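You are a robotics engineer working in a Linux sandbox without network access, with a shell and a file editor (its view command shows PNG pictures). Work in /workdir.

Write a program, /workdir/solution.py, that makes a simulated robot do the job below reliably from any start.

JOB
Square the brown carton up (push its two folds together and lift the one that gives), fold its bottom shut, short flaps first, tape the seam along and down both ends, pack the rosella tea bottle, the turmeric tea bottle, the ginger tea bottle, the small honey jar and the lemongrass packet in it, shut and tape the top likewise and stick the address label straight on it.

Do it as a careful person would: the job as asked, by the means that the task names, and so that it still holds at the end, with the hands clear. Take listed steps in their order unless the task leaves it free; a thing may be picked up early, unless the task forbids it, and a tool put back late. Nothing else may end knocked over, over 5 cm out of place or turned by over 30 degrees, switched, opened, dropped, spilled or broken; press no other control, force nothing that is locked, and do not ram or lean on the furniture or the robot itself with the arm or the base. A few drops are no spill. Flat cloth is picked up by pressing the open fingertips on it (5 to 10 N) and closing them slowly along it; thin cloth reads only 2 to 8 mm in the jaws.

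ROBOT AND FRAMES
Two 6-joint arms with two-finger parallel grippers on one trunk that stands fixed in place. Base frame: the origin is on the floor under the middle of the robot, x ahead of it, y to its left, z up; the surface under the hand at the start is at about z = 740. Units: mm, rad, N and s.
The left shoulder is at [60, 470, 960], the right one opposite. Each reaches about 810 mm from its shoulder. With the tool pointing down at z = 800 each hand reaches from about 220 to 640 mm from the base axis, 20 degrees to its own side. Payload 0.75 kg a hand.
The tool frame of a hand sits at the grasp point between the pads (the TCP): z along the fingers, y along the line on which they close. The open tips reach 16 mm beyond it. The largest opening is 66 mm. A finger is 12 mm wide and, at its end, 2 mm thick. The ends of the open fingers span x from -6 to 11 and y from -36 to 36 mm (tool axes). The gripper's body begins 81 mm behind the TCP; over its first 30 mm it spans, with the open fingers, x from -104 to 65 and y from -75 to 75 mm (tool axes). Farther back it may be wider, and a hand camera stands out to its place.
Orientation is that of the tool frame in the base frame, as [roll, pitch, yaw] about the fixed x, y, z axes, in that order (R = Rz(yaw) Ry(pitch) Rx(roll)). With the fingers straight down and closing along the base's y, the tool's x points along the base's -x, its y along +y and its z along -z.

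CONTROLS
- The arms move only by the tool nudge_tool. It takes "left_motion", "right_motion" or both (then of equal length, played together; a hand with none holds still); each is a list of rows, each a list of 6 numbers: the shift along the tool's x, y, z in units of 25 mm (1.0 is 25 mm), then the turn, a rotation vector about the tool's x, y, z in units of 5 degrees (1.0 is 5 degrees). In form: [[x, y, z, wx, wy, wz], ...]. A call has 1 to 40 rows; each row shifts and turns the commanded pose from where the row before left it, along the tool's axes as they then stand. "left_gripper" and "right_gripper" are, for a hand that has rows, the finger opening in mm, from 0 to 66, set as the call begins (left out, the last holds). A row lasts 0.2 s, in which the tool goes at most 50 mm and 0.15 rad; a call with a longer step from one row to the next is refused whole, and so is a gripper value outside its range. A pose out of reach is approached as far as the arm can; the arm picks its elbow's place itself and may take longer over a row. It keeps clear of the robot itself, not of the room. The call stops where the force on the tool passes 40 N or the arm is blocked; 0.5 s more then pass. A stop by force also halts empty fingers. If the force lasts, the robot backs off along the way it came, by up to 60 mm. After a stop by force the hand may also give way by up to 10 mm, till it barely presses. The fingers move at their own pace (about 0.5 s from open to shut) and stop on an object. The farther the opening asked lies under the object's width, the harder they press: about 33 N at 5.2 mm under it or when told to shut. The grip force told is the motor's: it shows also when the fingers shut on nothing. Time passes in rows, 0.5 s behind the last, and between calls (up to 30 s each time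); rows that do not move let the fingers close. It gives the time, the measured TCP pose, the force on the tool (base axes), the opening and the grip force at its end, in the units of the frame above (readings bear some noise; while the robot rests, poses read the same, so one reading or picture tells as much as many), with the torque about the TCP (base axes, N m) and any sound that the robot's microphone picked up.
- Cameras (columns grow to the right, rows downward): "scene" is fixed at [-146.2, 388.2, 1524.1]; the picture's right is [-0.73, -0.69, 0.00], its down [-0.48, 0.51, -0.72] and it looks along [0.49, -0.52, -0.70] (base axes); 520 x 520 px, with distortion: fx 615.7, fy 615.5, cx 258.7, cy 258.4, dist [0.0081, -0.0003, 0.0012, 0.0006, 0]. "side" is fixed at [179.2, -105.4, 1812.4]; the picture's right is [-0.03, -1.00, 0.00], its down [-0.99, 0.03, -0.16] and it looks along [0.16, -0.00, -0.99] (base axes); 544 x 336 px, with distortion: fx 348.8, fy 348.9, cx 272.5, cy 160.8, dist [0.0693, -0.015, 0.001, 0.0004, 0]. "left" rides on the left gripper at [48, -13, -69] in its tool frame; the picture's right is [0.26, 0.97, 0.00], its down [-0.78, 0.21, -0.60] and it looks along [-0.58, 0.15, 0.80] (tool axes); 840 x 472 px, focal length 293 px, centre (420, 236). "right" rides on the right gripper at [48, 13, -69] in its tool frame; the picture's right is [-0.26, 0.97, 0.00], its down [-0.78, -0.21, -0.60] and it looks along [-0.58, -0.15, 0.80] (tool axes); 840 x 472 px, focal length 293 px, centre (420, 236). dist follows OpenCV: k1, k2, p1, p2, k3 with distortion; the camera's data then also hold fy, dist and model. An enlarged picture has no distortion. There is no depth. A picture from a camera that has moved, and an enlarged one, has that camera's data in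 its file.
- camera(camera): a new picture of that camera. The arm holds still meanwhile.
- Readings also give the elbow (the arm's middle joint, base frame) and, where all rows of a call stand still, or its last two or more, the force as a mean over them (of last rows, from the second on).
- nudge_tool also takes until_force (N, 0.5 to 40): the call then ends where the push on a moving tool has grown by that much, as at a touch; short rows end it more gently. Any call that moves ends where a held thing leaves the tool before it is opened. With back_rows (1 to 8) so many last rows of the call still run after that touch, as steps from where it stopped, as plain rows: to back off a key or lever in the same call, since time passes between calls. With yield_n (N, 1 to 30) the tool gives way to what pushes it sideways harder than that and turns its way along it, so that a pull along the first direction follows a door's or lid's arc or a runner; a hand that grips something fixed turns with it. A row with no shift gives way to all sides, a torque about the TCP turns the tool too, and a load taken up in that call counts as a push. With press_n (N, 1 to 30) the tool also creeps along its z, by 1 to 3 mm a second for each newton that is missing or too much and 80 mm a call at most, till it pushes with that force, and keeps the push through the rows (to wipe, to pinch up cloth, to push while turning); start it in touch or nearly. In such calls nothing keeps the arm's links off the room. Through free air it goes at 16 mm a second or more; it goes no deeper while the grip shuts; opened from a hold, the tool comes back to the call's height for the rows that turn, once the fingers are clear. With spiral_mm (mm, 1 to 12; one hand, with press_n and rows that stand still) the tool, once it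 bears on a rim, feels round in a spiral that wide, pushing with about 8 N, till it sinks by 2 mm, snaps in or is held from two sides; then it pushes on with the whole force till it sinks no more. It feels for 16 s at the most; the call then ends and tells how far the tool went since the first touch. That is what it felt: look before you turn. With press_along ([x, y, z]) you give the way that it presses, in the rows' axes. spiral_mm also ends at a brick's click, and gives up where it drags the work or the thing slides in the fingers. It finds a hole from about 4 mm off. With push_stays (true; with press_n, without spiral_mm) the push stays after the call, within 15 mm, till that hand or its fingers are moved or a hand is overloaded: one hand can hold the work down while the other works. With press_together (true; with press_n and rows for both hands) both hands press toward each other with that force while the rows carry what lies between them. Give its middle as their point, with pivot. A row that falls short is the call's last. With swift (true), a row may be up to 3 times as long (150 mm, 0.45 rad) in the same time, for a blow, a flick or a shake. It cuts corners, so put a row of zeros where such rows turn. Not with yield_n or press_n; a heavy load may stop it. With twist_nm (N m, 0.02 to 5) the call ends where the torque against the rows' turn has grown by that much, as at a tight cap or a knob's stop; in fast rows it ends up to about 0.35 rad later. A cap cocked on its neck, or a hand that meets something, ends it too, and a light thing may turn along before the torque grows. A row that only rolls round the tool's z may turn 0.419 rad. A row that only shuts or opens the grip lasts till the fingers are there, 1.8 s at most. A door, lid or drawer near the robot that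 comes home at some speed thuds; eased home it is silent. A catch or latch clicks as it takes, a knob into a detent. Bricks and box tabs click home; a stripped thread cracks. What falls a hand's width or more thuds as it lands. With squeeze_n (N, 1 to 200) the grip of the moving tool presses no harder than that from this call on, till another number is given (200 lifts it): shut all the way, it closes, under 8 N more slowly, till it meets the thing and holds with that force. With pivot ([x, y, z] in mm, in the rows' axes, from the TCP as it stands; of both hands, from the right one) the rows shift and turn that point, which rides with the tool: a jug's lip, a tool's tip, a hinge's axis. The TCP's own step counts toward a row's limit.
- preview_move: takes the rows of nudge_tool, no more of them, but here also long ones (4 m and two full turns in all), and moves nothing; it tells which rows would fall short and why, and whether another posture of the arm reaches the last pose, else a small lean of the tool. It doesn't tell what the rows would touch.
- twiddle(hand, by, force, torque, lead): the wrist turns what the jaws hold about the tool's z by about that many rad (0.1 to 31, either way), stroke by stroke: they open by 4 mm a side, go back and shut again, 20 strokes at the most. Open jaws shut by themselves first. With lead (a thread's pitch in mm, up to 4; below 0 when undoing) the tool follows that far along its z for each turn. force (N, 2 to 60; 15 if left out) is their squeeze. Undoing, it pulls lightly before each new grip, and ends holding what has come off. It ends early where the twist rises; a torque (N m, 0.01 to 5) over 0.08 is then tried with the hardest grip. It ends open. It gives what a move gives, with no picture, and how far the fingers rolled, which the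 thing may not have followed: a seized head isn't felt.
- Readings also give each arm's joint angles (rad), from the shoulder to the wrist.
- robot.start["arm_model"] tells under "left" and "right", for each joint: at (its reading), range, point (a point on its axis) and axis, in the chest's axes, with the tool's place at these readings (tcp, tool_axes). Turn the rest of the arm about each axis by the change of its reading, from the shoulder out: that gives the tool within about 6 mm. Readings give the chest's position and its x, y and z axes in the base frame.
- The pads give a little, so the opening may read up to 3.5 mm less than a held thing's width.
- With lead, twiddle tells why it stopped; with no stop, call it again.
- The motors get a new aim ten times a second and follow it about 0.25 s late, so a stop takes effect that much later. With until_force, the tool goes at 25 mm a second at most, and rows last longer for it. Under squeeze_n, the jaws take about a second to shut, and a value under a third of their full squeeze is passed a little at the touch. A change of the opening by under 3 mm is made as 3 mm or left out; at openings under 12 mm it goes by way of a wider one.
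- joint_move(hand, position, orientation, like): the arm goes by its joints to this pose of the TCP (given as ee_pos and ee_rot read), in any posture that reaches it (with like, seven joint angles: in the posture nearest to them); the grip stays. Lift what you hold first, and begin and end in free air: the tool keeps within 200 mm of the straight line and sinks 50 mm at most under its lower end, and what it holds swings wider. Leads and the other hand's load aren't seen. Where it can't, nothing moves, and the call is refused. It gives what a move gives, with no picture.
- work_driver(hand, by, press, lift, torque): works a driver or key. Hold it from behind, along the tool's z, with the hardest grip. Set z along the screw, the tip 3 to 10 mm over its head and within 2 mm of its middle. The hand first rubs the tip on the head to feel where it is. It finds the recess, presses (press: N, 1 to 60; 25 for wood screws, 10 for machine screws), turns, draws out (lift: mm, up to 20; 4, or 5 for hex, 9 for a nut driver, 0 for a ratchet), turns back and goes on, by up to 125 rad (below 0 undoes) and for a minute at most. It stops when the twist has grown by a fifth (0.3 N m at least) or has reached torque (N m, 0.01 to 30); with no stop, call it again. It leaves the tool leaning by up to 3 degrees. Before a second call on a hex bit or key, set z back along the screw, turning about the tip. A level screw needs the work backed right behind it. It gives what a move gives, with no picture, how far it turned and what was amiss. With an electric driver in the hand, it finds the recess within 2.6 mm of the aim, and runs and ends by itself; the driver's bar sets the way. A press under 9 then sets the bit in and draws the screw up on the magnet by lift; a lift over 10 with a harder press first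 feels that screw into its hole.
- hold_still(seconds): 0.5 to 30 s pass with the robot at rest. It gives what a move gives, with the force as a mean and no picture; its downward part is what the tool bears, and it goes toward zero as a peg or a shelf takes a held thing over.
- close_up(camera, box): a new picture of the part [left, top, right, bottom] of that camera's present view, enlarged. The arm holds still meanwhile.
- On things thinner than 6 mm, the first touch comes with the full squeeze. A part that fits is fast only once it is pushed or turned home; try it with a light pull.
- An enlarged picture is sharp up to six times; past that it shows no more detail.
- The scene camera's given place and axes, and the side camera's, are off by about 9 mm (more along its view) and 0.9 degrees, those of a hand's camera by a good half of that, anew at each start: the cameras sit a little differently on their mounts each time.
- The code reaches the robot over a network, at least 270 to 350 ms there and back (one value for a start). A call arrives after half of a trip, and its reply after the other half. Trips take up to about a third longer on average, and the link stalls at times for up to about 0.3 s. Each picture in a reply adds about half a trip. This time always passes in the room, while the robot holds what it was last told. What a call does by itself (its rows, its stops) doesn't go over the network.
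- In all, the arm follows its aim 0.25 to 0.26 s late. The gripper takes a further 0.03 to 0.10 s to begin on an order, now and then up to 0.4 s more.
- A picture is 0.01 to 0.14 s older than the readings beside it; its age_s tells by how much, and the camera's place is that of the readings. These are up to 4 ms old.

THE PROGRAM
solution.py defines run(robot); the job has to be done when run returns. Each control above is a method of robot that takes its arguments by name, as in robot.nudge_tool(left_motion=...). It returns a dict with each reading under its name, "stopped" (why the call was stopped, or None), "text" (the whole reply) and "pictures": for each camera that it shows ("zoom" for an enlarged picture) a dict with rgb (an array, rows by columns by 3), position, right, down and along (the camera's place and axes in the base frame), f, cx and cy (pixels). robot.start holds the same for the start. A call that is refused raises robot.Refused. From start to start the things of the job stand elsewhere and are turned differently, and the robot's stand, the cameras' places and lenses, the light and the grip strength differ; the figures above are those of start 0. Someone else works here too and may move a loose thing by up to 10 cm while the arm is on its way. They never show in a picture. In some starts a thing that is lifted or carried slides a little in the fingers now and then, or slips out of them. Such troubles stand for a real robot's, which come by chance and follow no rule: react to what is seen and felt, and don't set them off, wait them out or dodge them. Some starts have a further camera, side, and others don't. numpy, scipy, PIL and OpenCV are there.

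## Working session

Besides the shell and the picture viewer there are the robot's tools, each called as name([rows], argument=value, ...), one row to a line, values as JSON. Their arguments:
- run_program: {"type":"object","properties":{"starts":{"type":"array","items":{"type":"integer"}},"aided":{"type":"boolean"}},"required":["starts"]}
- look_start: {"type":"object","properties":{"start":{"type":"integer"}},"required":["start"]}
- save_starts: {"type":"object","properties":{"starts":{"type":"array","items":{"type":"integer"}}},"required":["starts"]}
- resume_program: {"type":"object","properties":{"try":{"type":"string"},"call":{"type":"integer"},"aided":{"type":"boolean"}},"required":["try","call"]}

Start 0 reads:
time_s: 0.0
left_ee_pos: [320.6, 147.5, 1007.9]
left_ee_rot: [3.128, -0.011, 3.138]
left_contact_force: [0.1, 0.2, -0.3]
left_moment: [0.0, 0.04, 0.01]
left_finger_gap: 66.0
left_grasp_force: 0.1
left_joint angles: [0.892, 0.208, 0.0, 1.477, 0.0, 1.475, 0.887]
left_elbow: [134.9, 376.9, 1241.0]
right_ee_pos: [318.0, -153.4, 1044.5]
right_ee_rot: [-3.129, -0.009, -3.138]
right_contact_force: [-1.1, -0.4, -0.5]
right_moment: [0.0, -0.02, 0.01]
right_finger_gap: 66.0
right_grasp_force: 0.1
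right_joint angles: [0.887, 0.178, 0.0, 1.395, 0.0, 1.585, 0.883]
right_elbow: [130.0, -383.0, 1245.0]
chest position: [0.0, -0.2, 960.1]
chest axes: [[1.0, -0.0002, 0.0], [0.0002, 1.0, 0.0], [0.0, 0.0, 1.0]]
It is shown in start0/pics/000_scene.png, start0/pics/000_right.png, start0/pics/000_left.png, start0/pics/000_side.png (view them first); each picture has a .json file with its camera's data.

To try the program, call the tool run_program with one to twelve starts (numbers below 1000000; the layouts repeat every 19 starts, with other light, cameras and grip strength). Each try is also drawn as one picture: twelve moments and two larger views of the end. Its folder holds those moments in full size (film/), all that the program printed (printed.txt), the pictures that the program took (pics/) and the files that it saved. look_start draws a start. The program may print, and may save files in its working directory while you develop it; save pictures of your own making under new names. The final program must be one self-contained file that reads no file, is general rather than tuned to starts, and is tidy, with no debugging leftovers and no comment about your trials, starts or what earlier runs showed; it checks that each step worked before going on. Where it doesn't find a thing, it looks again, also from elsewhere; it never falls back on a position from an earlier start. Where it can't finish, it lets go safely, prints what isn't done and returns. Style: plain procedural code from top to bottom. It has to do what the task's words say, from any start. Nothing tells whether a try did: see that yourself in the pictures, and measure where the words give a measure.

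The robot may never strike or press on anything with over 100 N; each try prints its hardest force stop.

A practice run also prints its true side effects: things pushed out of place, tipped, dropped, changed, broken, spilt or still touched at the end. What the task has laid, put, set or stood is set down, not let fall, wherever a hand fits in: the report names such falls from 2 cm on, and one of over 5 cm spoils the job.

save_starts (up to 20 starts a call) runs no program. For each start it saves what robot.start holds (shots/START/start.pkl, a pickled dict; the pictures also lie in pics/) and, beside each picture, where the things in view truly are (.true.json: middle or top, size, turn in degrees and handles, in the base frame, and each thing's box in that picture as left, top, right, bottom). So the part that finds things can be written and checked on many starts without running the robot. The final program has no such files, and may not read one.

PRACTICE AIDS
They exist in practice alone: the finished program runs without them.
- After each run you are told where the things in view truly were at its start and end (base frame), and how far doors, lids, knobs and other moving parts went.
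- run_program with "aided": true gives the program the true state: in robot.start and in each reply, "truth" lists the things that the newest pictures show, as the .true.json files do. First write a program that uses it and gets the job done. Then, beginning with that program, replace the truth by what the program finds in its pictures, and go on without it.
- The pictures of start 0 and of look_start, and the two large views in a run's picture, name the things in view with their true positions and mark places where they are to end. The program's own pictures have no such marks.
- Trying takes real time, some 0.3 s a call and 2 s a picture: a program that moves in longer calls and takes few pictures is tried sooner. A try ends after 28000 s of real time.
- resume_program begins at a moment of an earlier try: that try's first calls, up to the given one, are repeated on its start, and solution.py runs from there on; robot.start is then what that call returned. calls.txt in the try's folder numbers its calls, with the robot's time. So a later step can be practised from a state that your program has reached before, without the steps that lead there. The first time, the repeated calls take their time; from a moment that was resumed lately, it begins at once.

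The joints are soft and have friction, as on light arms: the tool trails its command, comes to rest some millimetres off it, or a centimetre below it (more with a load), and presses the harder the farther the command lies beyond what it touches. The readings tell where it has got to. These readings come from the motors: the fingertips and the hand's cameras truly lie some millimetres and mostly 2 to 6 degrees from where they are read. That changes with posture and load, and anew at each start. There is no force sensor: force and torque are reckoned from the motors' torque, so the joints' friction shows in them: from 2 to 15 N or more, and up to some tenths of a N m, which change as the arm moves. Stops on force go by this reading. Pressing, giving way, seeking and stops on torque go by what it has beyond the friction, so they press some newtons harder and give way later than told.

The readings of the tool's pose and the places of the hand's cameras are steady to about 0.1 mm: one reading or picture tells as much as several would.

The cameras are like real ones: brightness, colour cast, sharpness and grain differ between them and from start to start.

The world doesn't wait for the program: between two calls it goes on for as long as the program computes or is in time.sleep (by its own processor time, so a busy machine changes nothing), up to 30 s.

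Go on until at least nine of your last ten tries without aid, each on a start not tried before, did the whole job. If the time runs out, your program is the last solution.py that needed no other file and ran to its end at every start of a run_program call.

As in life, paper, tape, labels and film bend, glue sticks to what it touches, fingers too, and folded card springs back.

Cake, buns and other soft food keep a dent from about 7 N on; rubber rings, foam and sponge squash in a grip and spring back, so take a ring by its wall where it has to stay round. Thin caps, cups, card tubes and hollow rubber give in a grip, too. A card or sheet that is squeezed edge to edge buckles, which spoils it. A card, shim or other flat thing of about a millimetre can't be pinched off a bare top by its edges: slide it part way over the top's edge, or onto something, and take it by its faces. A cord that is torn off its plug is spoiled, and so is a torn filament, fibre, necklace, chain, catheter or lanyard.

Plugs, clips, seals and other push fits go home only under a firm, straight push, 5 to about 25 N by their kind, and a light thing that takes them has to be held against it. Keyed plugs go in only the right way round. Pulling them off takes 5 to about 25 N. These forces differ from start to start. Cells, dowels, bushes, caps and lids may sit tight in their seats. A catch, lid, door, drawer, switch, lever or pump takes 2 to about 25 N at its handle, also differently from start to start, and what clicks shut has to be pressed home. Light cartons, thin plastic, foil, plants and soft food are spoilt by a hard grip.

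```bash
cd /workdir; ls -laR . | head -50; cat start0/pics/*.json; nproc; free -g
```

```text
.:
total 16
drwxr-xr-x  4 agent agent 4096 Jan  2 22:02 .
drwxr-xr-x 22 root  root  4096 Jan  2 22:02 ..
drwxr-xr-x  2 agent agent 4096 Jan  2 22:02 pics
drwxr-xr-x  3 agent agent 4096 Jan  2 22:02 start0

./pics:
total 8
drwxr-xr-x 2 agent agent 4096 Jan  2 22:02 .
drwxr-xr-x 4 agent agent 4096 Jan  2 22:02 ..

./start0:
total 12
drwxr-xr-x 3 agent agent 4096 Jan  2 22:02 .
drwxr-xr-x 4 agent agent 4096 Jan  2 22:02 ..
drwxr-xr-x 2 agent agent 4096 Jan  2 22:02 pics

./start0/pics:
total 1740
drwxr-xr-x 2 agent agent   4096 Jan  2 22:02 .
drwxr-xr-x 3 agent agent   4096 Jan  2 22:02 ..
-rw-r--r-- 1 agent agent    193 Jan  1  1970 000_left.json
-rw-r--r-- 1 agent agent 499362 Jan  1  1970 000_left.png
-rw-r--r-- 1 agent agent    196 Jan  1  1970 000_right.json
-rw-r--r-- 1 agent agent 515487 Jan  1  1970 000_right.png
-rw-r--r-- 1 agent agent    275 Jan  1  1970 000_scene.json
-rw-r--r-- 1 agent agent 454358 Jan  1  1970 000_scene.png
-rw-r--r-- 1 agent agent    274 Jan  1  1970 000_side.json
-rw-r--r-- 1 agent agent 283604 Jan  1  1970 000_side.png
{"position": [273.6, 132.0, 1077.2], "right": [-0.252, 0.9676, 0.0151], "down": [0.783, 0.1947, 0.5908], "along": [0.5687, 0.1608, -0.8067], "f": 293.3, "cx": 420.0, "cy": 236.0, "age_s": 0.02}{"position": [270.6, -140.7, 1112.8], "right": [0.2529, 0.9674, -0.0154], "down": [0.7817, -0.195, 0.5924], "along": [0.57, -0.1619, -0.8055], "f": 293.3, "cx": 420.0, "cy": 236.0, "age_s": 0.023}{"position": [-146.2, 388.2, 1524.1], "right": [-0.7282, -0.6854, 0.0], "down": [-0.479, 0.5089, -0.7152], "along": [0.4902, -0.5208, -0.6989], "f": 615.7, "cx": 258.7, "cy": 258.4, "fy": 615.5, "dist": [0.0081, -0.0003, 0.0012, 0.0006, 0], "model": "radial",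 "age_s": 0.048}{"position": [179.2, -105.4, 1812.4], "right": [-0.0313, -0.9995, 0.0], "down": [-0.9871, 0.0309, -0.1569], "along": [0.1568, -0.0049, -0.9876], "f": 348.8, "cx": 272.5, "cy": 160.8, "fy": 348.9, "dist": [0.0693, -0.015, 0.001, 0.0004, 0], "model": "radial", "age_s": 0.045}2
               total        used        free      shared  buff/cache   available
Mem:               3           0           3           0           0           3
Swap:              0           0           0
```

View /workdir/start0/pics/000_scene.png

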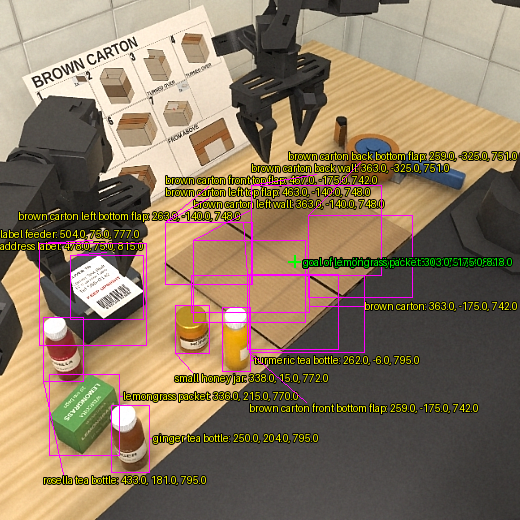

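View /workdir/start0/pics/000_right.png

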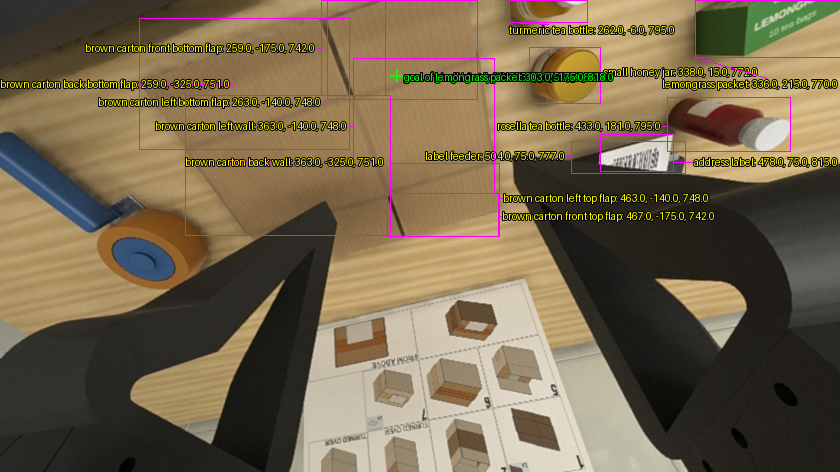

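View /workdir/start0/pics/000_left.png

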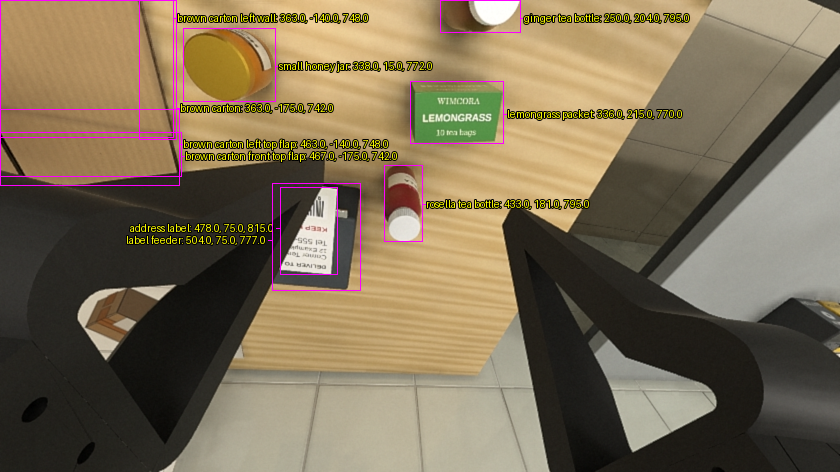

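View /workdir/start0/pics/000_side.png

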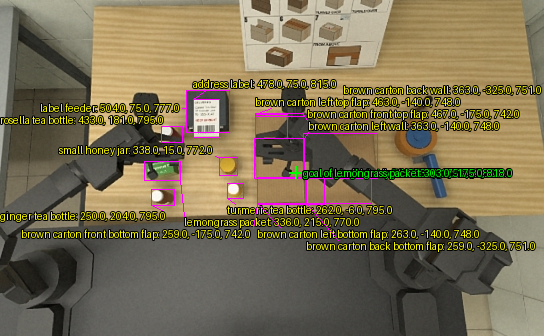

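save_starts(starts=[0,1,2,3,4,5,6,7,8,9,10,11,12,13,14,15,16,17,18])

```text
shots/0: start.pkl, pics/000_scene.true.json, pics/000_right.true.json, pics/000_left.true.json, pics/000_side.true.json
shots/1: start.pkl, pics/000_scene.true.json, pics/000_right.true.json, pics/000_left.true.json, pics/000_side.true.json
shots/2: start.pkl, pics/000_scene.true.json, pics/000_right.true.json, pics/000_left.true.json, pics/000_side.true.json
shots/3: start.pkl, pics/000_scene.true.json, pics/000_right.true.json, pics/000_left.true.json, pics/000_side.true.json
shots/4: start.pkl, pics/000_scene.true.json, pics/000_right.true.json, pics/000_left.true.json, pics/000_side.true.json
shots/5: start.pkl, pics/000_scene.true.json, pics/000_right.true.json, pics/000_left.true.json, pics/000_side.true.json
shots/6: start.pkl, pics/000_scene.true.json, pics/000_right.true.json, pics/000_left.true.json, pics/000_side.true.json
shots/7: start.pkl, pics/000_scene.true.json, pics/000_right.true.json, pics/000_left.true.json, pics/000_side.true.json
shots/8: start.pkl, pics/000_scene.true.json, pics/000_right.true.json, pics/000_left.true.json, pics/000_side.true.json
shots/9: start.pkl, pics/000_scene.true.json, pics/000_right.true.json, pics/000_left.true.json, pics/000_side.true.json
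shots/10: start.pkl, pics/000_scene.true.json, pics/000_right.true.json, pics/000_left.true.json, pics/000_side.true.json
shots/11: start.pkl, pics/000_scene.true.json, pics/000_right.true.json, pics/000_left.true.json, pics/000_side.true.json
shots/12: start.pkl, pics/000_scene.true.json, pics/000_right.true.json, pics/000_left.true.json, pics/000_side.true.json
shots/13: start.pkl, pics/000_scene.true.json, pics/000_right.true.json, pics/000_left.true.json, pics/000_side.true.json
shots/14: start.pkl, pics/000_scene.true.json, pics/000_right.true.json, pics/000_left.true.json, pics/000_side.true.json
shots/15: start.pkl, pics/000_scene.true.json, pics/000_right.true.json, pics/000_left.true.json, pics/000_side.true.json
shots/16: start.pkl, pics/000_scene.true.json, pics/000_right.true.json, pics/000_left.true.json, pics/000_side.true.json
shots/17: start.pkl, pics/000_scene.true.json, pics/000_right.true.json, pics/000_left.true.json, pics/000_side.true.json
shots/18: start.pkl, pics/000_scene.true.json, pics/000_right.true.json, pics/000_left.true.json, pics/000_side.true.json
```

```bash
cd /workdir; ls -la shots/0 shots/0/pics; cat shots/0/pics/000_side.true.json; python3 -c "
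import pickle
d=pickle.load(open('shots/0/start.pkl','rb'))
for k,v in d.items():
    if k=='pictures':
        for c,p in v.items(): print(c,{a:(b.shape if hasattr(b,'shape') and a=='rgb' else b) for a,b in p.items()})
    else: print(k,repr(v))
"; python3 --version; pip list 2>/dev/null
```

```text
shots/0:
total 3668
drwxr-xr-x  3 agent agent    4096 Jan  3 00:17 .
drwxr-xr-x 21 agent agent    4096 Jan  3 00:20 ..
drwxr-xr-x  2 agent agent    4096 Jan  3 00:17 pics
-rw-r--r--  1 agent agent 3743672 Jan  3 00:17 start.pkl

shots/0/pics:
total 1740
drwxr-xr-x 2 agent agent   4096 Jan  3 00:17 .
drwxr-xr-x 3 agent agent   4096 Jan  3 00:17 ..
-rw-r--r-- 1 agent agent    193 Jan  1  1970 000_left.json
-rw-r--r-- 1 agent agent 506113 Jan  1  1970 000_left.png
-rw-r--r-- 1 agent agent   3085 Jan  1  1970 000_left.true.json
-rw-r--r-- 1 agent agent    196 Jan  1  1970 000_right.json
-rw-r--r-- 1 agent agent 509501 Jan  1  1970 000_right.png
-rw-r--r-- 1 agent agent   3170 Jan  1  1970 000_right.true.json
-rw-r--r-- 1 agent agent    275 Jan  1  1970 000_scene.json
-rw-r--r-- 1 agent agent 444690 Jan  1  1970 000_scene.png
-rw-r--r-- 1 agent agent   3240 Jan  1  1970 000_scene.true.json
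-rw-r--r-- 1 agent agent    274 Jan  1  1970 000_side.json
-rw-r--r-- 1 agent agent 272726 Jan  1  1970 000_side.png
-rw-r--r-- 1 agent agent   3214 Jan  1  1970 000_side.true.json
{"time_s": 0.0, "things": [{"name": "brown carton", "centre": [363.0, -175.0, 742.0], "size": [220.0, 131.0, 4.0], "yaw": -90.0, "tilt": 0, "foot_top_z": [740.0, 743.0]}, {"name": "rosella tea bottle", "centre": [433.0, 181.0, 795.0], "size": [39.0, 39.0, 111.0], "yaw": -143.0, "tilt": 0, "foot_top_z": [740.0, 851.0], "box": [161, 126, 182, 142]}, {"name": "brown carton inside", "top": [303.0, -175.0, 818.0], "size": [208.0, 138.0], "yaw": -90.0}, {"name": "turmeric tea bottle", "centre": [262.0, -6.0, 795.0], "size": [39.0, 39.0, 111.0], "yaw": -8.0, "tilt": 0, "foot_top_z": [740.0, 851.0], "box": [227, 183, 243, 198]}, {"name": "ginger tea bottle", "centre": [250.0, 204.0, 795.0], "size": [39.0, 39.0, 111.0], "yaw": -158.0, "tilt": 0, "foot_top_z": [740.0, 851.0], "box": [151, 189, 174, 205]}, {"name": "small honey jar", "centre": [338.0, 15.0, 772.0], "size": [50.0, 50.0, 64.0], "yaw": -98.0, "tilt": 0, "foot_top_z": [740.0, 804.0], "box": [219, 157, 237, 175]}, {"name": "lemongrass packet", "centre": [336.0, 215.0, 770.0], "size": [80.0, 45.0, 60.0], "yaw": 102.0, "tilt": 0, "foot_top_z": [740.0, 800.0], "box": [144, 161, 180, 180]}, {"name": "address label", "centre": [478.0, 75.0, 815.0], "size": [76.0, 114.0, 0.0], "yaw": -90.0, "tilt": 0, "foot_top_z": [814.0, 816.0], "box": [193, 99, 219, 137]}, {"name": "label feeder", "centre": [504.0, 75.0, 777.0], "size": [120.0, 118.0, 75.0], "yaw": -90.0, "tilt": 0, "foot_top_z": [740.0, 815.0], "box": [186, 90, 229, 132]}, {"name": "brown carton left bottom flap", "centre": [263.0, -140.0, 748.0], "handles": [[233.0, -164.0, 749.0]], "moves": "turns",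 "axis": [0.0, -1.0, 0.03], "pivot": [301.0, -140.0, 748.0], "now": 0.0, "shut_open": [90.0, 0.0], "box": [257, 177, 305, 203]}, {"name": "brown carton left wall", "centre": [363.0, -140.0, 748.0], "moves": "turns", "axis": [-1.0, 0.0, 0.0], "pivot": [363.0, -215.0, 749.0], "now": 2.0, "shut_open": [90.0, 0.0], "box": [254, 138, 304, 178]}, {"name": "brown carton front bottom flap", "centre": [259.0, -175.0, 742.0], "handles": [[229.0, -139.0, 742.0]], "moves": "turns", "axis": [0.0, 1.0, 0.0], "pivot": [297.0, -175.0, 742.0], "now": 0.0, "shut_open": [90.0, 0.0], "box": [257, 178, 324, 204]}, {"name": "brown carton left top flap", "centre": [463.0, -140.0, 748.0], "handles": [[493.0, -140.0, 748.0]], "moves": "turns", "axis": [0.0, 1.0, -0.03], "pivot": [425.0, -140.0, 748.0], "now": 0.0, "shut_open": [90.0, 0.0], "box": [255, 114, 287, 138]}, {"name": "brown carton front top flap", "centre": [467.0, -175.0, 742.0], "handles": [[497.0, -175.0, 742.0]], "moves": "turns", "axis": [0.0, -1.0, 0.0], "pivot": [429.0, -175.0, 742.0], "now": 0.0, "shut_open": [90.0, 0.0], "box": [255, 113, 303, 116]}, {"name": "brown carton back wall", "centre": [363.0, -325.0, 751.0], "moves": "turns", "axis": [-1.0, 0.0, 0.0], "pivot": [363.0, -435.0, 749.0], "now": 178.0, "shut_open": [90.0, 0.0], "box": [303, 133, 377, 178]}, {"name": "brown carton back bottom flap", "centre": [259.0, -325.0, 751.0], "handles": [[229.0, -361.0, 751.0]], "moves": "turns", "axis": [0.0, -1.0, 0.0], "pivot": [297.0, -325.0, 751.0], "now": 0.0, "shut_open": [90.0, 0.0], "box": [306, 178, 371, 203]}]}stopped None
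text 'time_s: 0.0\nleft_ee_pos: [320.6, 147.5, 1007.9]\nleft_ee_rot: [3.128, -0.011, 3.138]\nleft_contact_force: [0.1, 0.2, -0.3]\nleft_moment: [0.0, 0.04, 0.01]\nleft_finger_gap: 66.0\nleft_grasp_force: 0.1\nleft_joint angles: [0.892, 0.208, 0.0, 1.477, 0.0, 1.475, 0.887]\nleft_elbow: [134.9, 376.9, 1241.0]\nright_ee_pos: [318.0, -153.4, 1044.5]\nright_ee_rot: [-3.129, -0.009, -3.138]\nright_contact_force: [-1.1, -0.4, -0.5]\nright_moment: [0.0, -0.02, 0.01]\nright_finger_gap: 66.0\nright_grasp_force: 0.1\nright_joint angles: [0.887, 0.178, 0.0, 1.395, 0.0, 1.585, 0.883]\nright_elbow: [130.0, -383.0, 1245.0]\nchest position: [0.0, -0.2, 960.1]\nchest axes: [[1.0, -0.0002, 0.0], [0.0002, 1.0, 0.0], [0.0, 0.0, 1.0]]'
time_s 0.0
left_ee_pos [320.6, 147.5, 1007.9]
left_ee_rot [3.128, -0.011, 3.138]
left_contact_force [0.1, 0.2, -0.3]
left_moment [0.0, 0.04, 0.01]
left_finger_gap 66.0
left_grasp_force 0.1
left_joint angles [0.892, 0.208, 0.0, 1.477, 0.0, 1.475, 0.887]
left_elbow [134.9, 376.9, 1241.0]
right_ee_pos [318.0, -153.4, 1044.5]
right_ee_rot [-3.129, -0.009, -3.138]
right_contact_force [-1.1, -0.4, -0.5]
right_moment [0.0, -0.02, 0.01]
right_finger_gap 66.0
right_grasp_force 0.1
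right_joint angles [0.887, 0.178, 0.0, 1.395, 0.0, 1.585, 0.883]
right_elbow [130.0, -383.0, 1245.0]
chest position [0.0, -0.2, 960.1]
chest axes [[1.0, -0.0002, 0.0], [0.0002, 1.0, 0.0], [0.0, 0.0, 1.0]]
scene {'position': array([-146.2,  388.2, 1524.1]), 'right': array([-0.7282, -0.6854,  0.    ]), 'down': array([-0.479 ,  0.5089, -0.7152]), 'along': array([ 0.4902, -0.5208, -0.6989]), 'f': 615.7, 'cx': 258.7, 'cy': 258.4, 'fy': 615.5, 'dist': array([ 0.0081, -0.0003,  0.0012,  0.0006,  0.    ]), 'model': 'radial', 'age_s': 0.048, 'rgb': (520, 520, 3)}
right {'position': array([ 270.6, -140.7, 1112.8]), 'right': array([ 0.2529,  0.9674, -0.0154]), 'down': array([ 0.7817, -0.195 ,  0.5924]), 'along': array([ 0.57  , -0.1619, -0.8055]), 'f': 293.3, 'cx': 420.0, 'cy': 236.0, 'age_s': 0.023, 'rgb': (472, 840, 3)}
left {'position': array([ 273.6,  132. , 1077.2]), 'right': array([-0.252 ,  0.9676,  0.0151]), 'down': array([0.783 , 0.1947, 0.5908]), 'along': array([ 0.5687,  0.1608, -0.8067]), 'f': 293.3, 'cx': 420.0, 'cy': 236.0, 'age_s': 0.02, 'rgb': (472, 840, 3)}
side {'position': array([ 179.2, -105.4, 1812.4]), 'right': array([-0.0313, -0.9995,  0.    ]), 'down': array([-0.9871,  0.0309, -0.1569]), 'along': array([ 0.1568, -0.0049, -0.9876]), 'f': 348.8, 'cx': 272.5, 'cy': 160.8, 'fy': 348.9, 'dist': array([ 0.0693, -0.015 ,  0.001 ,  0.0004,  0.    ]), 'model': 'radial', 'age_s': 0.045, 'rgb': (336, 544, 3)}
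arm_model {'left': {'at': [0.89117, 0.20717, 0.0, 1.47637, 0.00052, 1.4755, 0.88645], 'range': [[-3.05433, 3.05433], [-1.81514, 1.22173], [0.0, 0.0], [0.03491, 3.10669], [-3.05433, 3.05433], [-1.8326, 2.19911], [-3.05433, 3.05433]], 'point': [[60.0, 470.0, -48.0], [60.0, 470.0, 0.0], [60.0, 470.0, 0.0], [135.4, 376.7, 281.3], [260.3, 222.1, 258.8], [322.7, 144.8, 247.6], [321.6, 146.2, 142.9]], 'axis': [[0.0, 0.0, -1.0], [0.7778, 0.6285, 0.0], [0.0, 0.0, 0.0], [0.7778, 0.6285, 0.0], [-0.6245, 0.7729, 0.1125], [0.7778, 0.6285, -0.0005], [0.0114, -0.0133, 0.9998]], 'slides': [False, False, False, False, False, False, False], 'tcp': [320.6, 147.5, 47.9], 'tool_axes': [[-0.9999, 0.0039, 0.0106], [0.004, 0.9999, 0.0133], [-0.0106, 0.0133, -0.9999]]}, 'right': {'at': [0.8875, 0.17767, 0.0, 1.39522, -0.0007, 1.58476, 0.88314], 'range': [[-3.05433, 3.05433], [-1.81514, 1.22173], [0.0, 0.0], [0.03491, 3.10669], [-3.05433, 3.05433], [-1.8326, 2.19911], [-3.05433, 3.05433]], 'point': [[60.0, -470.0, -48.1], [60.0, -470.0, 0.0], [60.0, -470.0, 0.0], [130.5, -383.4, 284.8], [256.8, -228.3, 284.3], [319.9, -150.8, 284.1], [318.9, -152.1, 179.4]], 'axis': [[0.0, 0.0, 1.0], [-0.7754, 0.6314, 0.0], [0.0, 0.0, 0.0], [-0.7754, 0.6314, 0.0], [0.6314, 0.7754, -0.0022], [-0.7754, 0.6314, -0.0006], [-0.0097, -0.0129, -0.9999]], 'slides': [False, False, False, False, False, False, False], 'tcp': [318.1, -153.4, 84.4], 'tool_axes': [[-1.0, -0.0033, 0.0089], [-0.0035, 0.9999, -0.0128], [-0.0089, -0.0129, -0.9999]]}}
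Python 3.13.15
```

```bash
cd /workdir; cat > /tmp/mont.py <<'E'
import pickle,json,numpy as np,cv2
ims=[];ims2=[]
for s in range(19):
    d=pickle.load(open(f'shots/{s}/start.pkl','rb'))
    print(s,list(d['pictures'].keys()),d['left_ee_pos'],d['right_ee_pos'],d['chest position'], d['pictures']['scene']['position'], d['pictures']['scene']['rgb'].shape,d['pictures']['scene']['f'])
    T={}
    for c in d['pictures']:
        for t in json.load(open(f'shots/{s}/pics/000_{c}.true.json'))['things']: T[t['name']]=t
    for n,t in T.items():
        if 'flap' in n or 'wall' in n: continue
        print('    ',n,t.get('centre',t.get('top')),t.get('size'),t.get('yaw'))
    im=cv2.resize(d['pictures']['scene']['rgb'],(520,520)); cv2.putText(im,str(s),(5,30),0,1,(255,0,0),2); ims.append(im)
    im=cv2.resize(d['pictures']['side']['rgb'],(544,336)); cv2.putText(im,str(s),(5,30),0,1,(255,0,0),2); ims2.append(im)
ims.append(ims[0]*0);ims2.append(ims2[0]*0)
cv2.imwrite('/tmp/m1.png',np.vstack([np.hstack(ims[i*4:i*4+4]) for i in range(3)])[:,:,::-1])
cv2.imwrite('/tmp/m2.png',np.vstack([np.hstack(ims2[i*4:i*4+4]) for i in range(5)])[:,:,::-1])
E
python3 /tmp/mont.py
```

```text
0 ['scene', 'right', 'left', 'side'] [320.6, 147.5, 1007.9] [318.0, -153.4, 1044.5] [0.0, -0.2, 960.1] [-146.2  388.2 1524.1] (520, 520, 3) 615.7
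     brown carton [363.0, -175.0, 742.0] [220.0, 131.0, 4.0] -90.0
     rosella tea bottle [433.0, 181.0, 795.0] [39.0, 39.0, 111.0] -143.0
     brown carton inside [303.0, -175.0, 818.0] [208.0, 138.0] -90.0
     turmeric tea bottle [262.0, -6.0, 795.0] [39.0, 39.0, 111.0] -8.0
     ginger tea bottle [250.0, 204.0, 795.0] [39.0, 39.0, 111.0] -158.0
     small honey jar [338.0, 15.0, 772.0] [50.0, 50.0, 64.0] -98.0
     lemongrass packet [336.0, 215.0, 770.0] [80.0, 45.0, 60.0] 102.0
     address label [478.0, 75.0, 815.0] [76.0, 114.0, 0.0] -90.0
     label feeder [504.0, 75.0, 777.0] [120.0, 118.0, 75.0] -90.0
1 ['scene', 'right', 'left', 'side'] [331.8, 119.3, 1008.6] [335.3, -106.4, 1008.4] [0.2, 0.1, 959.8] [ 330.1 -790.9 1425. ] (520, 520, 3) 497.9
     rosella tea bottle [373.0, 212.0, 795.0] [39.0, 39.0, 111.0] 42.0
     brown carton inside [454.0, -147.0, 818.0] [208.0, 138.0] -90.0
     turmeric tea bottle [348.0, 60.0, 795.0] [39.0, 39.0, 111.0] -10.0
     ginger tea bottle [414.0, 282.0, 795.0] [39.0, 39.0, 111.0] 37.0
     small honey jar [532.0, 16.0, 772.0] [50.0, 50.0, 64.0] 161.0
     lemongrass packet [429.0, 115.0, 770.0] [80.0, 45.0, 60.0] 114.0
     address label [578.0, 125.0, 815.0] [76.0, 114.0, 0.0] -90.0
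     label feeder [604.0, 125.0, 777.0] [120.0, 118.0, 75.0] -90.0
2 ['scene', 'right', 'left', 'side'] [285.3, 41.8, 1044.1] [341.7, -238.9, 1072.4] [0.0, -0.1, 959.9] [ 337.8 -901.  1382.7] (520, 520, 3) 451.6
     brown carton [413.0, -225.0, 742.0] [220.0, 131.0, 4.0] -90.0
     rosella tea bottle [325.0, 134.0, 795.0] [39.0, 39.0, 111.0] -125.0
     brown carton inside [353.0, -225.0, 818.0] [208.0, 138.0] -90.0
     turmeric tea bottle [366.0, -50.0, 795.0] [39.0, 39.0, 111.0] 175.0
     ginger tea bottle [323.0, 33.0, 795.0] [39.0, 39.0, 111.0] -106.0
     small honey jar [443.0, -49.0, 772.0] [50.0, 50.0, 64.0] 48.0
     lemongrass packet [414.0, 103.0, 770.0] [80.0, 45.0, 60.0] -32.0
     address label [528.0, 25.0, 815.0] [76.0, 114.0, 0.0] -90.0
3 ['scene', 'right', 'left', 'side'] [313.3, 163.5, 1071.2] [366.0, -199.6, 1008.1] [-0.0, -0.1, 960.0] [ 199.2 -759.8 1446.7] (520, 520, 3) 625.4
     brown carton [349.0, -175.0, 742.0] [220.0, 131.0, 4.0] -75.0
     rosella tea bottle [310.0, 1.0, 795.0] [39.0, 39.0, 111.0] 140.0
     brown carton inside [291.0, -190.0, 818.0] [208.0, 138.0] -75.0
     turmeric tea bottle [402.0, 162.0, 795.0] [39.0, 39.0, 111.0] 49.0
     ginger tea bottle [344.0, 283.0, 795.0] [39.0, 39.0, 111.0] -18.0
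     small honey jar [407.0, 50.0, 772.0] [50.0, 50.0, 64.0] -82.0
     lemongrass packet [466.0, 251.0, 770.0] [80.0, 45.0, 60.0] 174.0
     address label [572.0, 131.0, 815.0] [76.0, 114.0, 0.0] -82.0
4 ['scene', 'right', 'left', 'side'] [286.2, 36.6, 1070.4] [315.1, -311.1, 1110.7] [0.1, -0.0, 960.0] [-196.1  735.2 2174.5] (520, 520, 3) 694.8
     brown carton [307.0, -240.0, 742.0] [220.0, 131.0, 4.0] -79.0
     rosella tea bottle [242.0, -38.0, 795.0] [39.0, 39.0, 111.0] -93.0
     brown carton inside [249.0, -251.0, 818.0] [208.0, 138.0] -79.0
     turmeric tea bottle [342.0, -54.0, 795.0] [39.0, 39.0, 111.0] 116.0
     ginger tea bottle [240.0, 22.0, 795.0] [39.0, 39.0, 111.0] -80.0
     small honey jar [380.0, 49.0, 772.0] [50.0, 50.0, 64.0] 95.0
     lemongrass packet [361.0, 185.0, 770.0] [80.0, 45.0, 60.0] -157.0
     address label [511.0, -7.0, 815.0] [76.0, 114.0, 0.0] -122.0
     label feeder [533.0, -21.0, 777.0] [120.0, 118.0, 75.0] -122.0
5 ['scene', 'right', 'left', 'side'] [285.2, 39.2, 1074.1] [319.3, -270.0, 1082.9] [-0.3, -0.1, 960.1] [ 235.4 -890.9 1358.3] (520, 520, 3) 457.1
     brown carton [303.0, -240.0, 742.0] [220.0, 131.0, 4.0] -93.0
     rosella tea bottle [306.0, 74.0, 795.0] [39.0, 39.0, 111.0] 113.0
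     brown carton inside [244.0, -237.0, 818.0] [208.0, 138.0] -93.0
     turmeric tea bottle [214.0, 20.0, 795.0] [39.0, 39.0, 111.0] 29.0
     ginger tea bottle [246.0, 174.0, 795.0] [39.0, 39.0, 111.0] 57.0
     small honey jar [311.0, -2.0, 772.0] [50.0, 50.0, 64.0] 112.0
     lemongrass packet [370.0, 187.0, 770.0] [80.0, 45.0, 60.0] 152.0
     address label [446.0, -7.0, 815.0] [76.0, 114.0, 0.0] -108.0
     label feeder [470.0, -15.0, 777.0] [120.0, 118.0, 75.0] -108.0
6 ['scene', 'right', 'left', 'side'] [269.1, 105.1, 1062.7] [324.4, -138.6, 1007.7] [-0.0, -0.1, 960.1] [  80.  -771.8 1435.3] (520, 520, 3) 419.7
     brown carton [363.0, -175.0, 742.0] [220.0, 131.0, 4.0] -90.0
     rosella tea bottle [500.0, -28.0, 795.0] [39.0, 39.0, 111.0] 103.0
     brown carton inside [303.0, -175.0, 818.0] [208.0, 138.0] -90.0
     turmeric tea bottle [288.0, 209.0, 795.0] [39.0, 39.0, 111.0] 49.0
     ginger tea bottle [360.0, 232.0, 795.0] [39.0, 39.0, 111.0] -72.0
     small honey jar [352.0, -26.0, 772.0] [50.0, 50.0, 64.0] -101.0
     lemongrass packet [356.0, 114.0, 770.0] [80.0, 45.0, 60.0] 95.0
     address label [478.0, 75.0, 815.0] [76.0, 114.0, 0.0] -90.0
7 ['scene', 'right', 'left', 'side'] [325.3, 136.5, 1007.8] [340.0, -92.9, 1043.0] [0.1, -0.0, 959.9] [ 213.8 -661.6 1571.9] (520, 520, 3) 409.0
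     brown carton [435.0, -127.0, 742.0] [220.0, 131.0, 4.0] -52.0
     rosella tea bottle [343.0, 58.0, 795.0] [39.0, 39.0, 111.0] -72.0
     brown carton inside [388.0, -163.0, 818.0] [208.0, 138.0] -52.0
     turmeric tea bottle [323.0, 186.0, 795.0] [39.0, 39.0, 111.0] -159.0
     ginger tea bottle [353.0, 306.0, 795.0] [39.0, 39.0, 111.0] 105.0
     small honey jar [450.0, 105.0, 772.0] [50.0, 50.0, 64.0] -12.0
     lemongrass packet [451.0, 286.0, 770.0] [80.0, 45.0, 60.0] -63.0
     address label [611.0, 149.0, 815.0] [76.0, 114.0, 0.0] -107.0
     label feeder [636.0, 141.0, 777.0] [120.0, 118.0, 75.0] -107.0
8 ['scene', 'right', 'left', 'side'] [344.2, 73.1, 1006.5] [364.1, -203.9, 1045.4] [-0.1, 0.1, 960.0] [ 355.3 -812.6 1471.1] (520, 520, 3) 517.6
     brown carton [390.0, -200.0, 742.0] [220.0, 131.0, 4.0] -82.0
     rosella tea bottle [256.0, 172.0, 795.0] [39.0, 39.0, 111.0] -148.0
     brown carton inside [331.0, -208.0, 818.0] [208.0, 138.0] -82.0
     turmeric tea bottle [232.0, 18.0, 795.0] [39.0, 39.0, 111.0] -83.0
     ginger tea bottle [348.0, 131.0, 795.0] [39.0, 39.0, 111.0] -97.0
     small honey jar [332.0, 15.0, 772.0] [50.0, 50.0, 64.0] 35.0
     lemongrass packet [525.0, 151.0, 770.0] [80.0, 45.0, 60.0] -73.0
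     address label [458.0, 25.0, 815.0] [76.0, 114.0, 0.0] -98.0
     label feeder [484.0, 21.0, 777.0] [120.0, 118.0, 75.0] -98.0
9 ['scene', 'right', 'left', 'side'] [280.8, 64.5, 1047.6] [335.5, -248.9, 1108.3] [0.1, -0.0, 960.1] [ -14.1 -784.7 1381.2] (520, 520, 3) 421.5
     brown carton [353.0, -207.0, 742.0] [220.0, 131.0, 4.0] -97.0
     rosella tea bottle [502.0, -72.0, 795.0] [39.0, 39.0, 111.0] -80.0
     brown carton inside [294.0, -201.0, 818.0] [208.0, 138.0] -97.0
     turmeric tea bottle [300.0, 29.0, 795.0] [39.0, 39.0, 111.0] 178.0
     ginger tea bottle [291.0, 120.0, 795.0] [39.0, 39.0, 111.0] -78.0
     small honey jar [371.0, -45.0, 772.0] [50.0, 50.0, 64.0] 73.0
     lemongrass packet [453.0, 163.0, 770.0] [80.0, 45.0, 60.0] -138.0
     address label [482.0, 34.0, 815.0] [76.0, 114.0, 0.0] -85.0
     label feeder [508.0, 36.0, 777.0] [120.0, 118.0, 75.0] -85.0
10 ['scene', 'right', 'left', 'side'] [345.8, 65.5, 1007.5] [298.5, -190.0, 1126.6] [-0.0, -0.1, 960.1] [ 398.4 -730.9 1632.7] (520, 520, 3) 467.2
     brown carton [462.0, -215.0, 742.0] [220.0, 131.0, 4.0] -56.0
     rosella tea bottle [312.0, -19.0, 795.0] [39.0, 39.0, 111.0] -84.0
     brown carton inside [413.0, -249.0, 818.0] [208.0, 138.0] -56.0
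     turmeric tea bottle [407.0, -37.0, 795.0] [39.0, 39.0, 111.0] -157.0
     ginger tea bottle [385.0, 72.0, 795.0] [39.0, 39.0, 111.0] 40.0
     small honey jar [492.0, 216.0, 772.0] [50.0, 50.0, 64.0] 95.0
     lemongrass packet [443.0, 141.0, 770.0] [80.0, 45.0, 60.0] -179.0
     address label [589.0, 82.0, 815.0] [76.0, 114.0, 0.0] -88.0
     label feeder [615.0, 83.0, 777.0] [120.0, 118.0, 75.0] -88.0
11 ['scene', 'right', 'left', 'side'] [279.5, 72.0, 1074.0] [347.4, -232.1, 1084.7] [-0.1, 0.1, 960.0] [ 118.6 -837.  1504.9] (520, 520, 3) 547.0
     rosella tea bottle [283.0, -103.0, 795.0] [39.0, 39.0, 111.0] -120.0
     brown carton inside [406.0, -223.0, 818.0] [208.0, 138.0] -108.0
     turmeric tea bottle [421.0, -24.0, 795.0] [39.0, 39.0, 111.0] 72.0
     ginger tea bottle [297.0, 210.0, 795.0] [39.0, 39.0, 111.0] -166.0
     small honey jar [354.0, 57.0, 772.0] [50.0, 50.0, 64.0] 114.0
     lemongrass packet [422.0, 155.0, 770.0] [80.0, 45.0, 60.0] -35.0
     address label [549.0, -21.0, 815.0] [76.0, 114.0, 0.0] -100.0
12 ['scene', 'right', 'left', 'side'] [318.1, 153.9, 1068.2] [265.5, -113.9, 1065.5] [-0.1, -0.2, 960.1] [ 218.  -790.2 1427.5] (520, 520, 3) 470.9
     brown carton [363.0, -114.0, 742.0] [220.0, 131.0, 4.0] -78.0
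     rosella tea bottle [412.0, 148.0, 795.0] [39.0, 39.0, 111.0] -67.0
     brown carton inside [305.0, -127.0, 818.0] [208.0, 138.0] -78.0
     turmeric tea bottle [575.0, 13.0, 795.0] [39.0, 39.0, 111.0] 101.0
     ginger tea bottle [276.0, 135.0, 795.0] [39.0, 39.0, 111.0] -28.0
     small honey jar [363.0, 49.0, 772.0] [50.0, 50.0, 64.0] -85.0
     lemongrass packet [314.0, 230.0, 770.0] [80.0, 45.0, 60.0] 60.0
     address label [562.0, 145.0, 815.0] [76.0, 114.0, 0.0] -99.0
13 ['scene', 'right', 'left', 'side'] [343.8, 77.4, 1007.1] [310.5, -166.7, 1082.3] [0.0, -0.2, 960.0] [ 286.7 -913.9 1447.3] (520, 520, 3) 455.0
     brown carton [526.0, -246.0, 742.0] [220.0, 131.0, 4.0] -121.0
     rosella tea bottle [434.0, 206.0, 795.0] [39.0, 39.0, 111.0] -180.0
     brown carton inside [475.0, -215.0, 818.0] [208.0, 138.0] -121.0
     turmeric tea bottle [452.0, 20.0, 795.0] [39.0, 39.0, 111.0] -173.0
     ginger tea bottle [348.0, 103.0, 795.0] [39.0, 39.0, 111.0] 110.0
     small honey jar [415.0, -47.0, 772.0] [50.0, 50.0, 64.0] 83.0
     lemongrass packet [330.0, 238.0, 770.0] [80.0, 45.0, 60.0] -62.0
     address label [558.0, 80.0, 815.0] [76.0, 114.0, 0.0] -66.0
     label feeder [581.0, 91.0, 777.0] [120.0, 118.0, 75.0] -66.0
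14 ['scene', 'right', 'left', 'side'] [273.1, 225.1, 1137.2] [350.0, -37.9, 1006.6] [-0.1, -0.1, 960.1] [ 186.4  697.5 1465.8] (520, 520, 3) 685.0
     brown carton [363.0, -75.0, 742.0] [220.0, 131.0, 4.0] -90.0
     rosella tea bottle [421.0, 278.0, 795.0] [39.0, 39.0, 111.0] 113.0
     brown carton inside [303.0, -75.0, 818.0] [208.0, 138.0] -90.0
     turmeric tea bottle [247.0, 180.0, 795.0] [39.0, 39.0, 111.0] -92.0
     ginger tea bottle [251.0, 255.0, 795.0] [39.0, 39.0, 111.0] -106.0
     small honey jar [316.0, 140.0, 772.0] [50.0, 50.0, 64.0] 88.0
     lemongrass packet [334.0, 259.0, 770.0] [80.0, 45.0, 60.0] 87.0
     address label [478.0, 175.0, 815.0] [76.0, 114.0, 0.0] -90.0
15 ['scene', 'right', 'left', 'side'] [268.9, 105.7, 1069.8] [327.9, -128.2, 1008.6] [0.2, -0.2, 959.9] [ 305.1 -826.5 1364.6] (520, 520, 3) 539.6
     brown carton [330.0, -158.0, 742.0] [220.0, 131.0, 4.0] -72.0
     rosella tea bottle [213.0, 267.0, 795.0] [39.0, 39.0, 111.0] -152.0
     brown carton inside [273.0, -176.0, 818.0] [208.0, 138.0] -72.0
     turmeric tea bottle [267.0, 160.0, 795.0] [39.0, 39.0, 111.0] -93.0
     ginger tea bottle [346.0, 287.0, 795.0] [39.0, 39.0, 111.0] -87.0
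     small honey jar [223.0, 55.0, 772.0] [50.0, 50.0, 64.0] -60.0
     lemongrass packet [336.0, 165.0, 770.0] [80.0, 45.0, 60.0] 77.0
     address label [446.0, 137.0, 815.0] [76.0, 114.0, 0.0] -89.0
16 ['scene', 'right', 'left', 'side'] [271.2, 98.2, 1070.6] [348.9, -228.9, 1067.1] [0.1, -0.1, 960.1] [ 131.7 -779.7 1541.4] (520, 520, 3) 422.1
     brown carton [379.0, -233.0, 742.0] [220.0, 131.0, 4.0] -87.0
     rosella tea bottle [364.0, 205.0, 795.0] [39.0, 39.0, 111.0] -175.0
     brown carton inside [319.0, -237.0, 818.0] [208.0, 138.0] -87.0
     turmeric tea bottle [313.0, 37.0, 795.0] [39.0, 39.0, 111.0] -179.0
     ginger tea bottle [467.0, 120.0, 795.0] [39.0, 39.0, 111.0] 148.0
     small honey jar [272.0, 233.0, 772.0] [50.0, 50.0, 64.0] 99.0
     lemongrass packet [268.0, 146.0, 770.0] [80.0, 45.0, 60.0] 6.0
     address label [525.0, -35.0, 815.0] [76.0, 114.0, 0.0] -81.0
17 ['scene', 'right', 'left', 'side'] [345.4, 67.5, 1008.3] [427.5, -405.3, 1047.9] [-0.1, -0.0, 959.9] [-166.7  916.8 2034.5] (520, 520, 3) 694.8
     brown carton [336.0, -263.0, 742.0] [220.0, 131.0, 4.0] -84.0
     rosella tea bottle [276.0, -86.0, 795.0] [39.0, 39.0, 111.0] -95.0
     brown carton inside [276.0, -270.0, 818.0] [208.0, 138.0] -84.0
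     turmeric tea bottle [338.0, -82.0, 795.0] [39.0, 39.0, 111.0] -69.0
     ginger tea bottle [443.0, 211.0, 795.0] [39.0, 39.0, 111.0] 154.0
     small honey jar [336.0, 137.0, 772.0] [50.0, 50.0, 64.0] 136.0
     lemongrass packet [389.0, 43.0, 770.0] [80.0, 45.0, 60.0] -93.0
     address label [509.0, 12.0, 815.0] [76.0, 114.0, 0.0] -78.0
     label feeder [534.0, 17.0, 777.0] [120.0, 118.0, 75.0] -78.0
     blue tape gun [468.0, -600.0, 769.0] [307.0, 125.0, 58.0] 31.0
18 ['scene', 'right', 'left', 'side'] [282.0, 60.2, 1054.1] [339.9, -241.5, 1039.0] [0.1, 0.1, 960.0] [ 109.9 -891.2 1453.3] (520, 520, 3) 587.8
     brown carton [477.0, -272.0, 742.0] [220.0, 131.0, 4.0] -73.0
     rosella tea bottle [288.0, -73.0, 795.0] [39.0, 39.0, 111.0] 166.0
     brown carton inside [420.0, -289.0, 818.0] [208.0, 138.0] -73.0
     turmeric tea bottle [270.0, 60.0, 795.0] [39.0, 39.0, 111.0] -88.0
     ginger tea bottle [342.0, 184.0, 795.0] [39.0, 39.0, 111.0] 179.0
     small honey jar [399.0, -2.0, 772.0] [50.0, 50.0, 64.0] -82.0
     lemongrass packet [426.0, 113.0, 770.0] [80.0, 45.0, 60.0] -149.0
     address label [567.0, -10.0, 815.0] [76.0, 114.0, 0.0] -77.0
```

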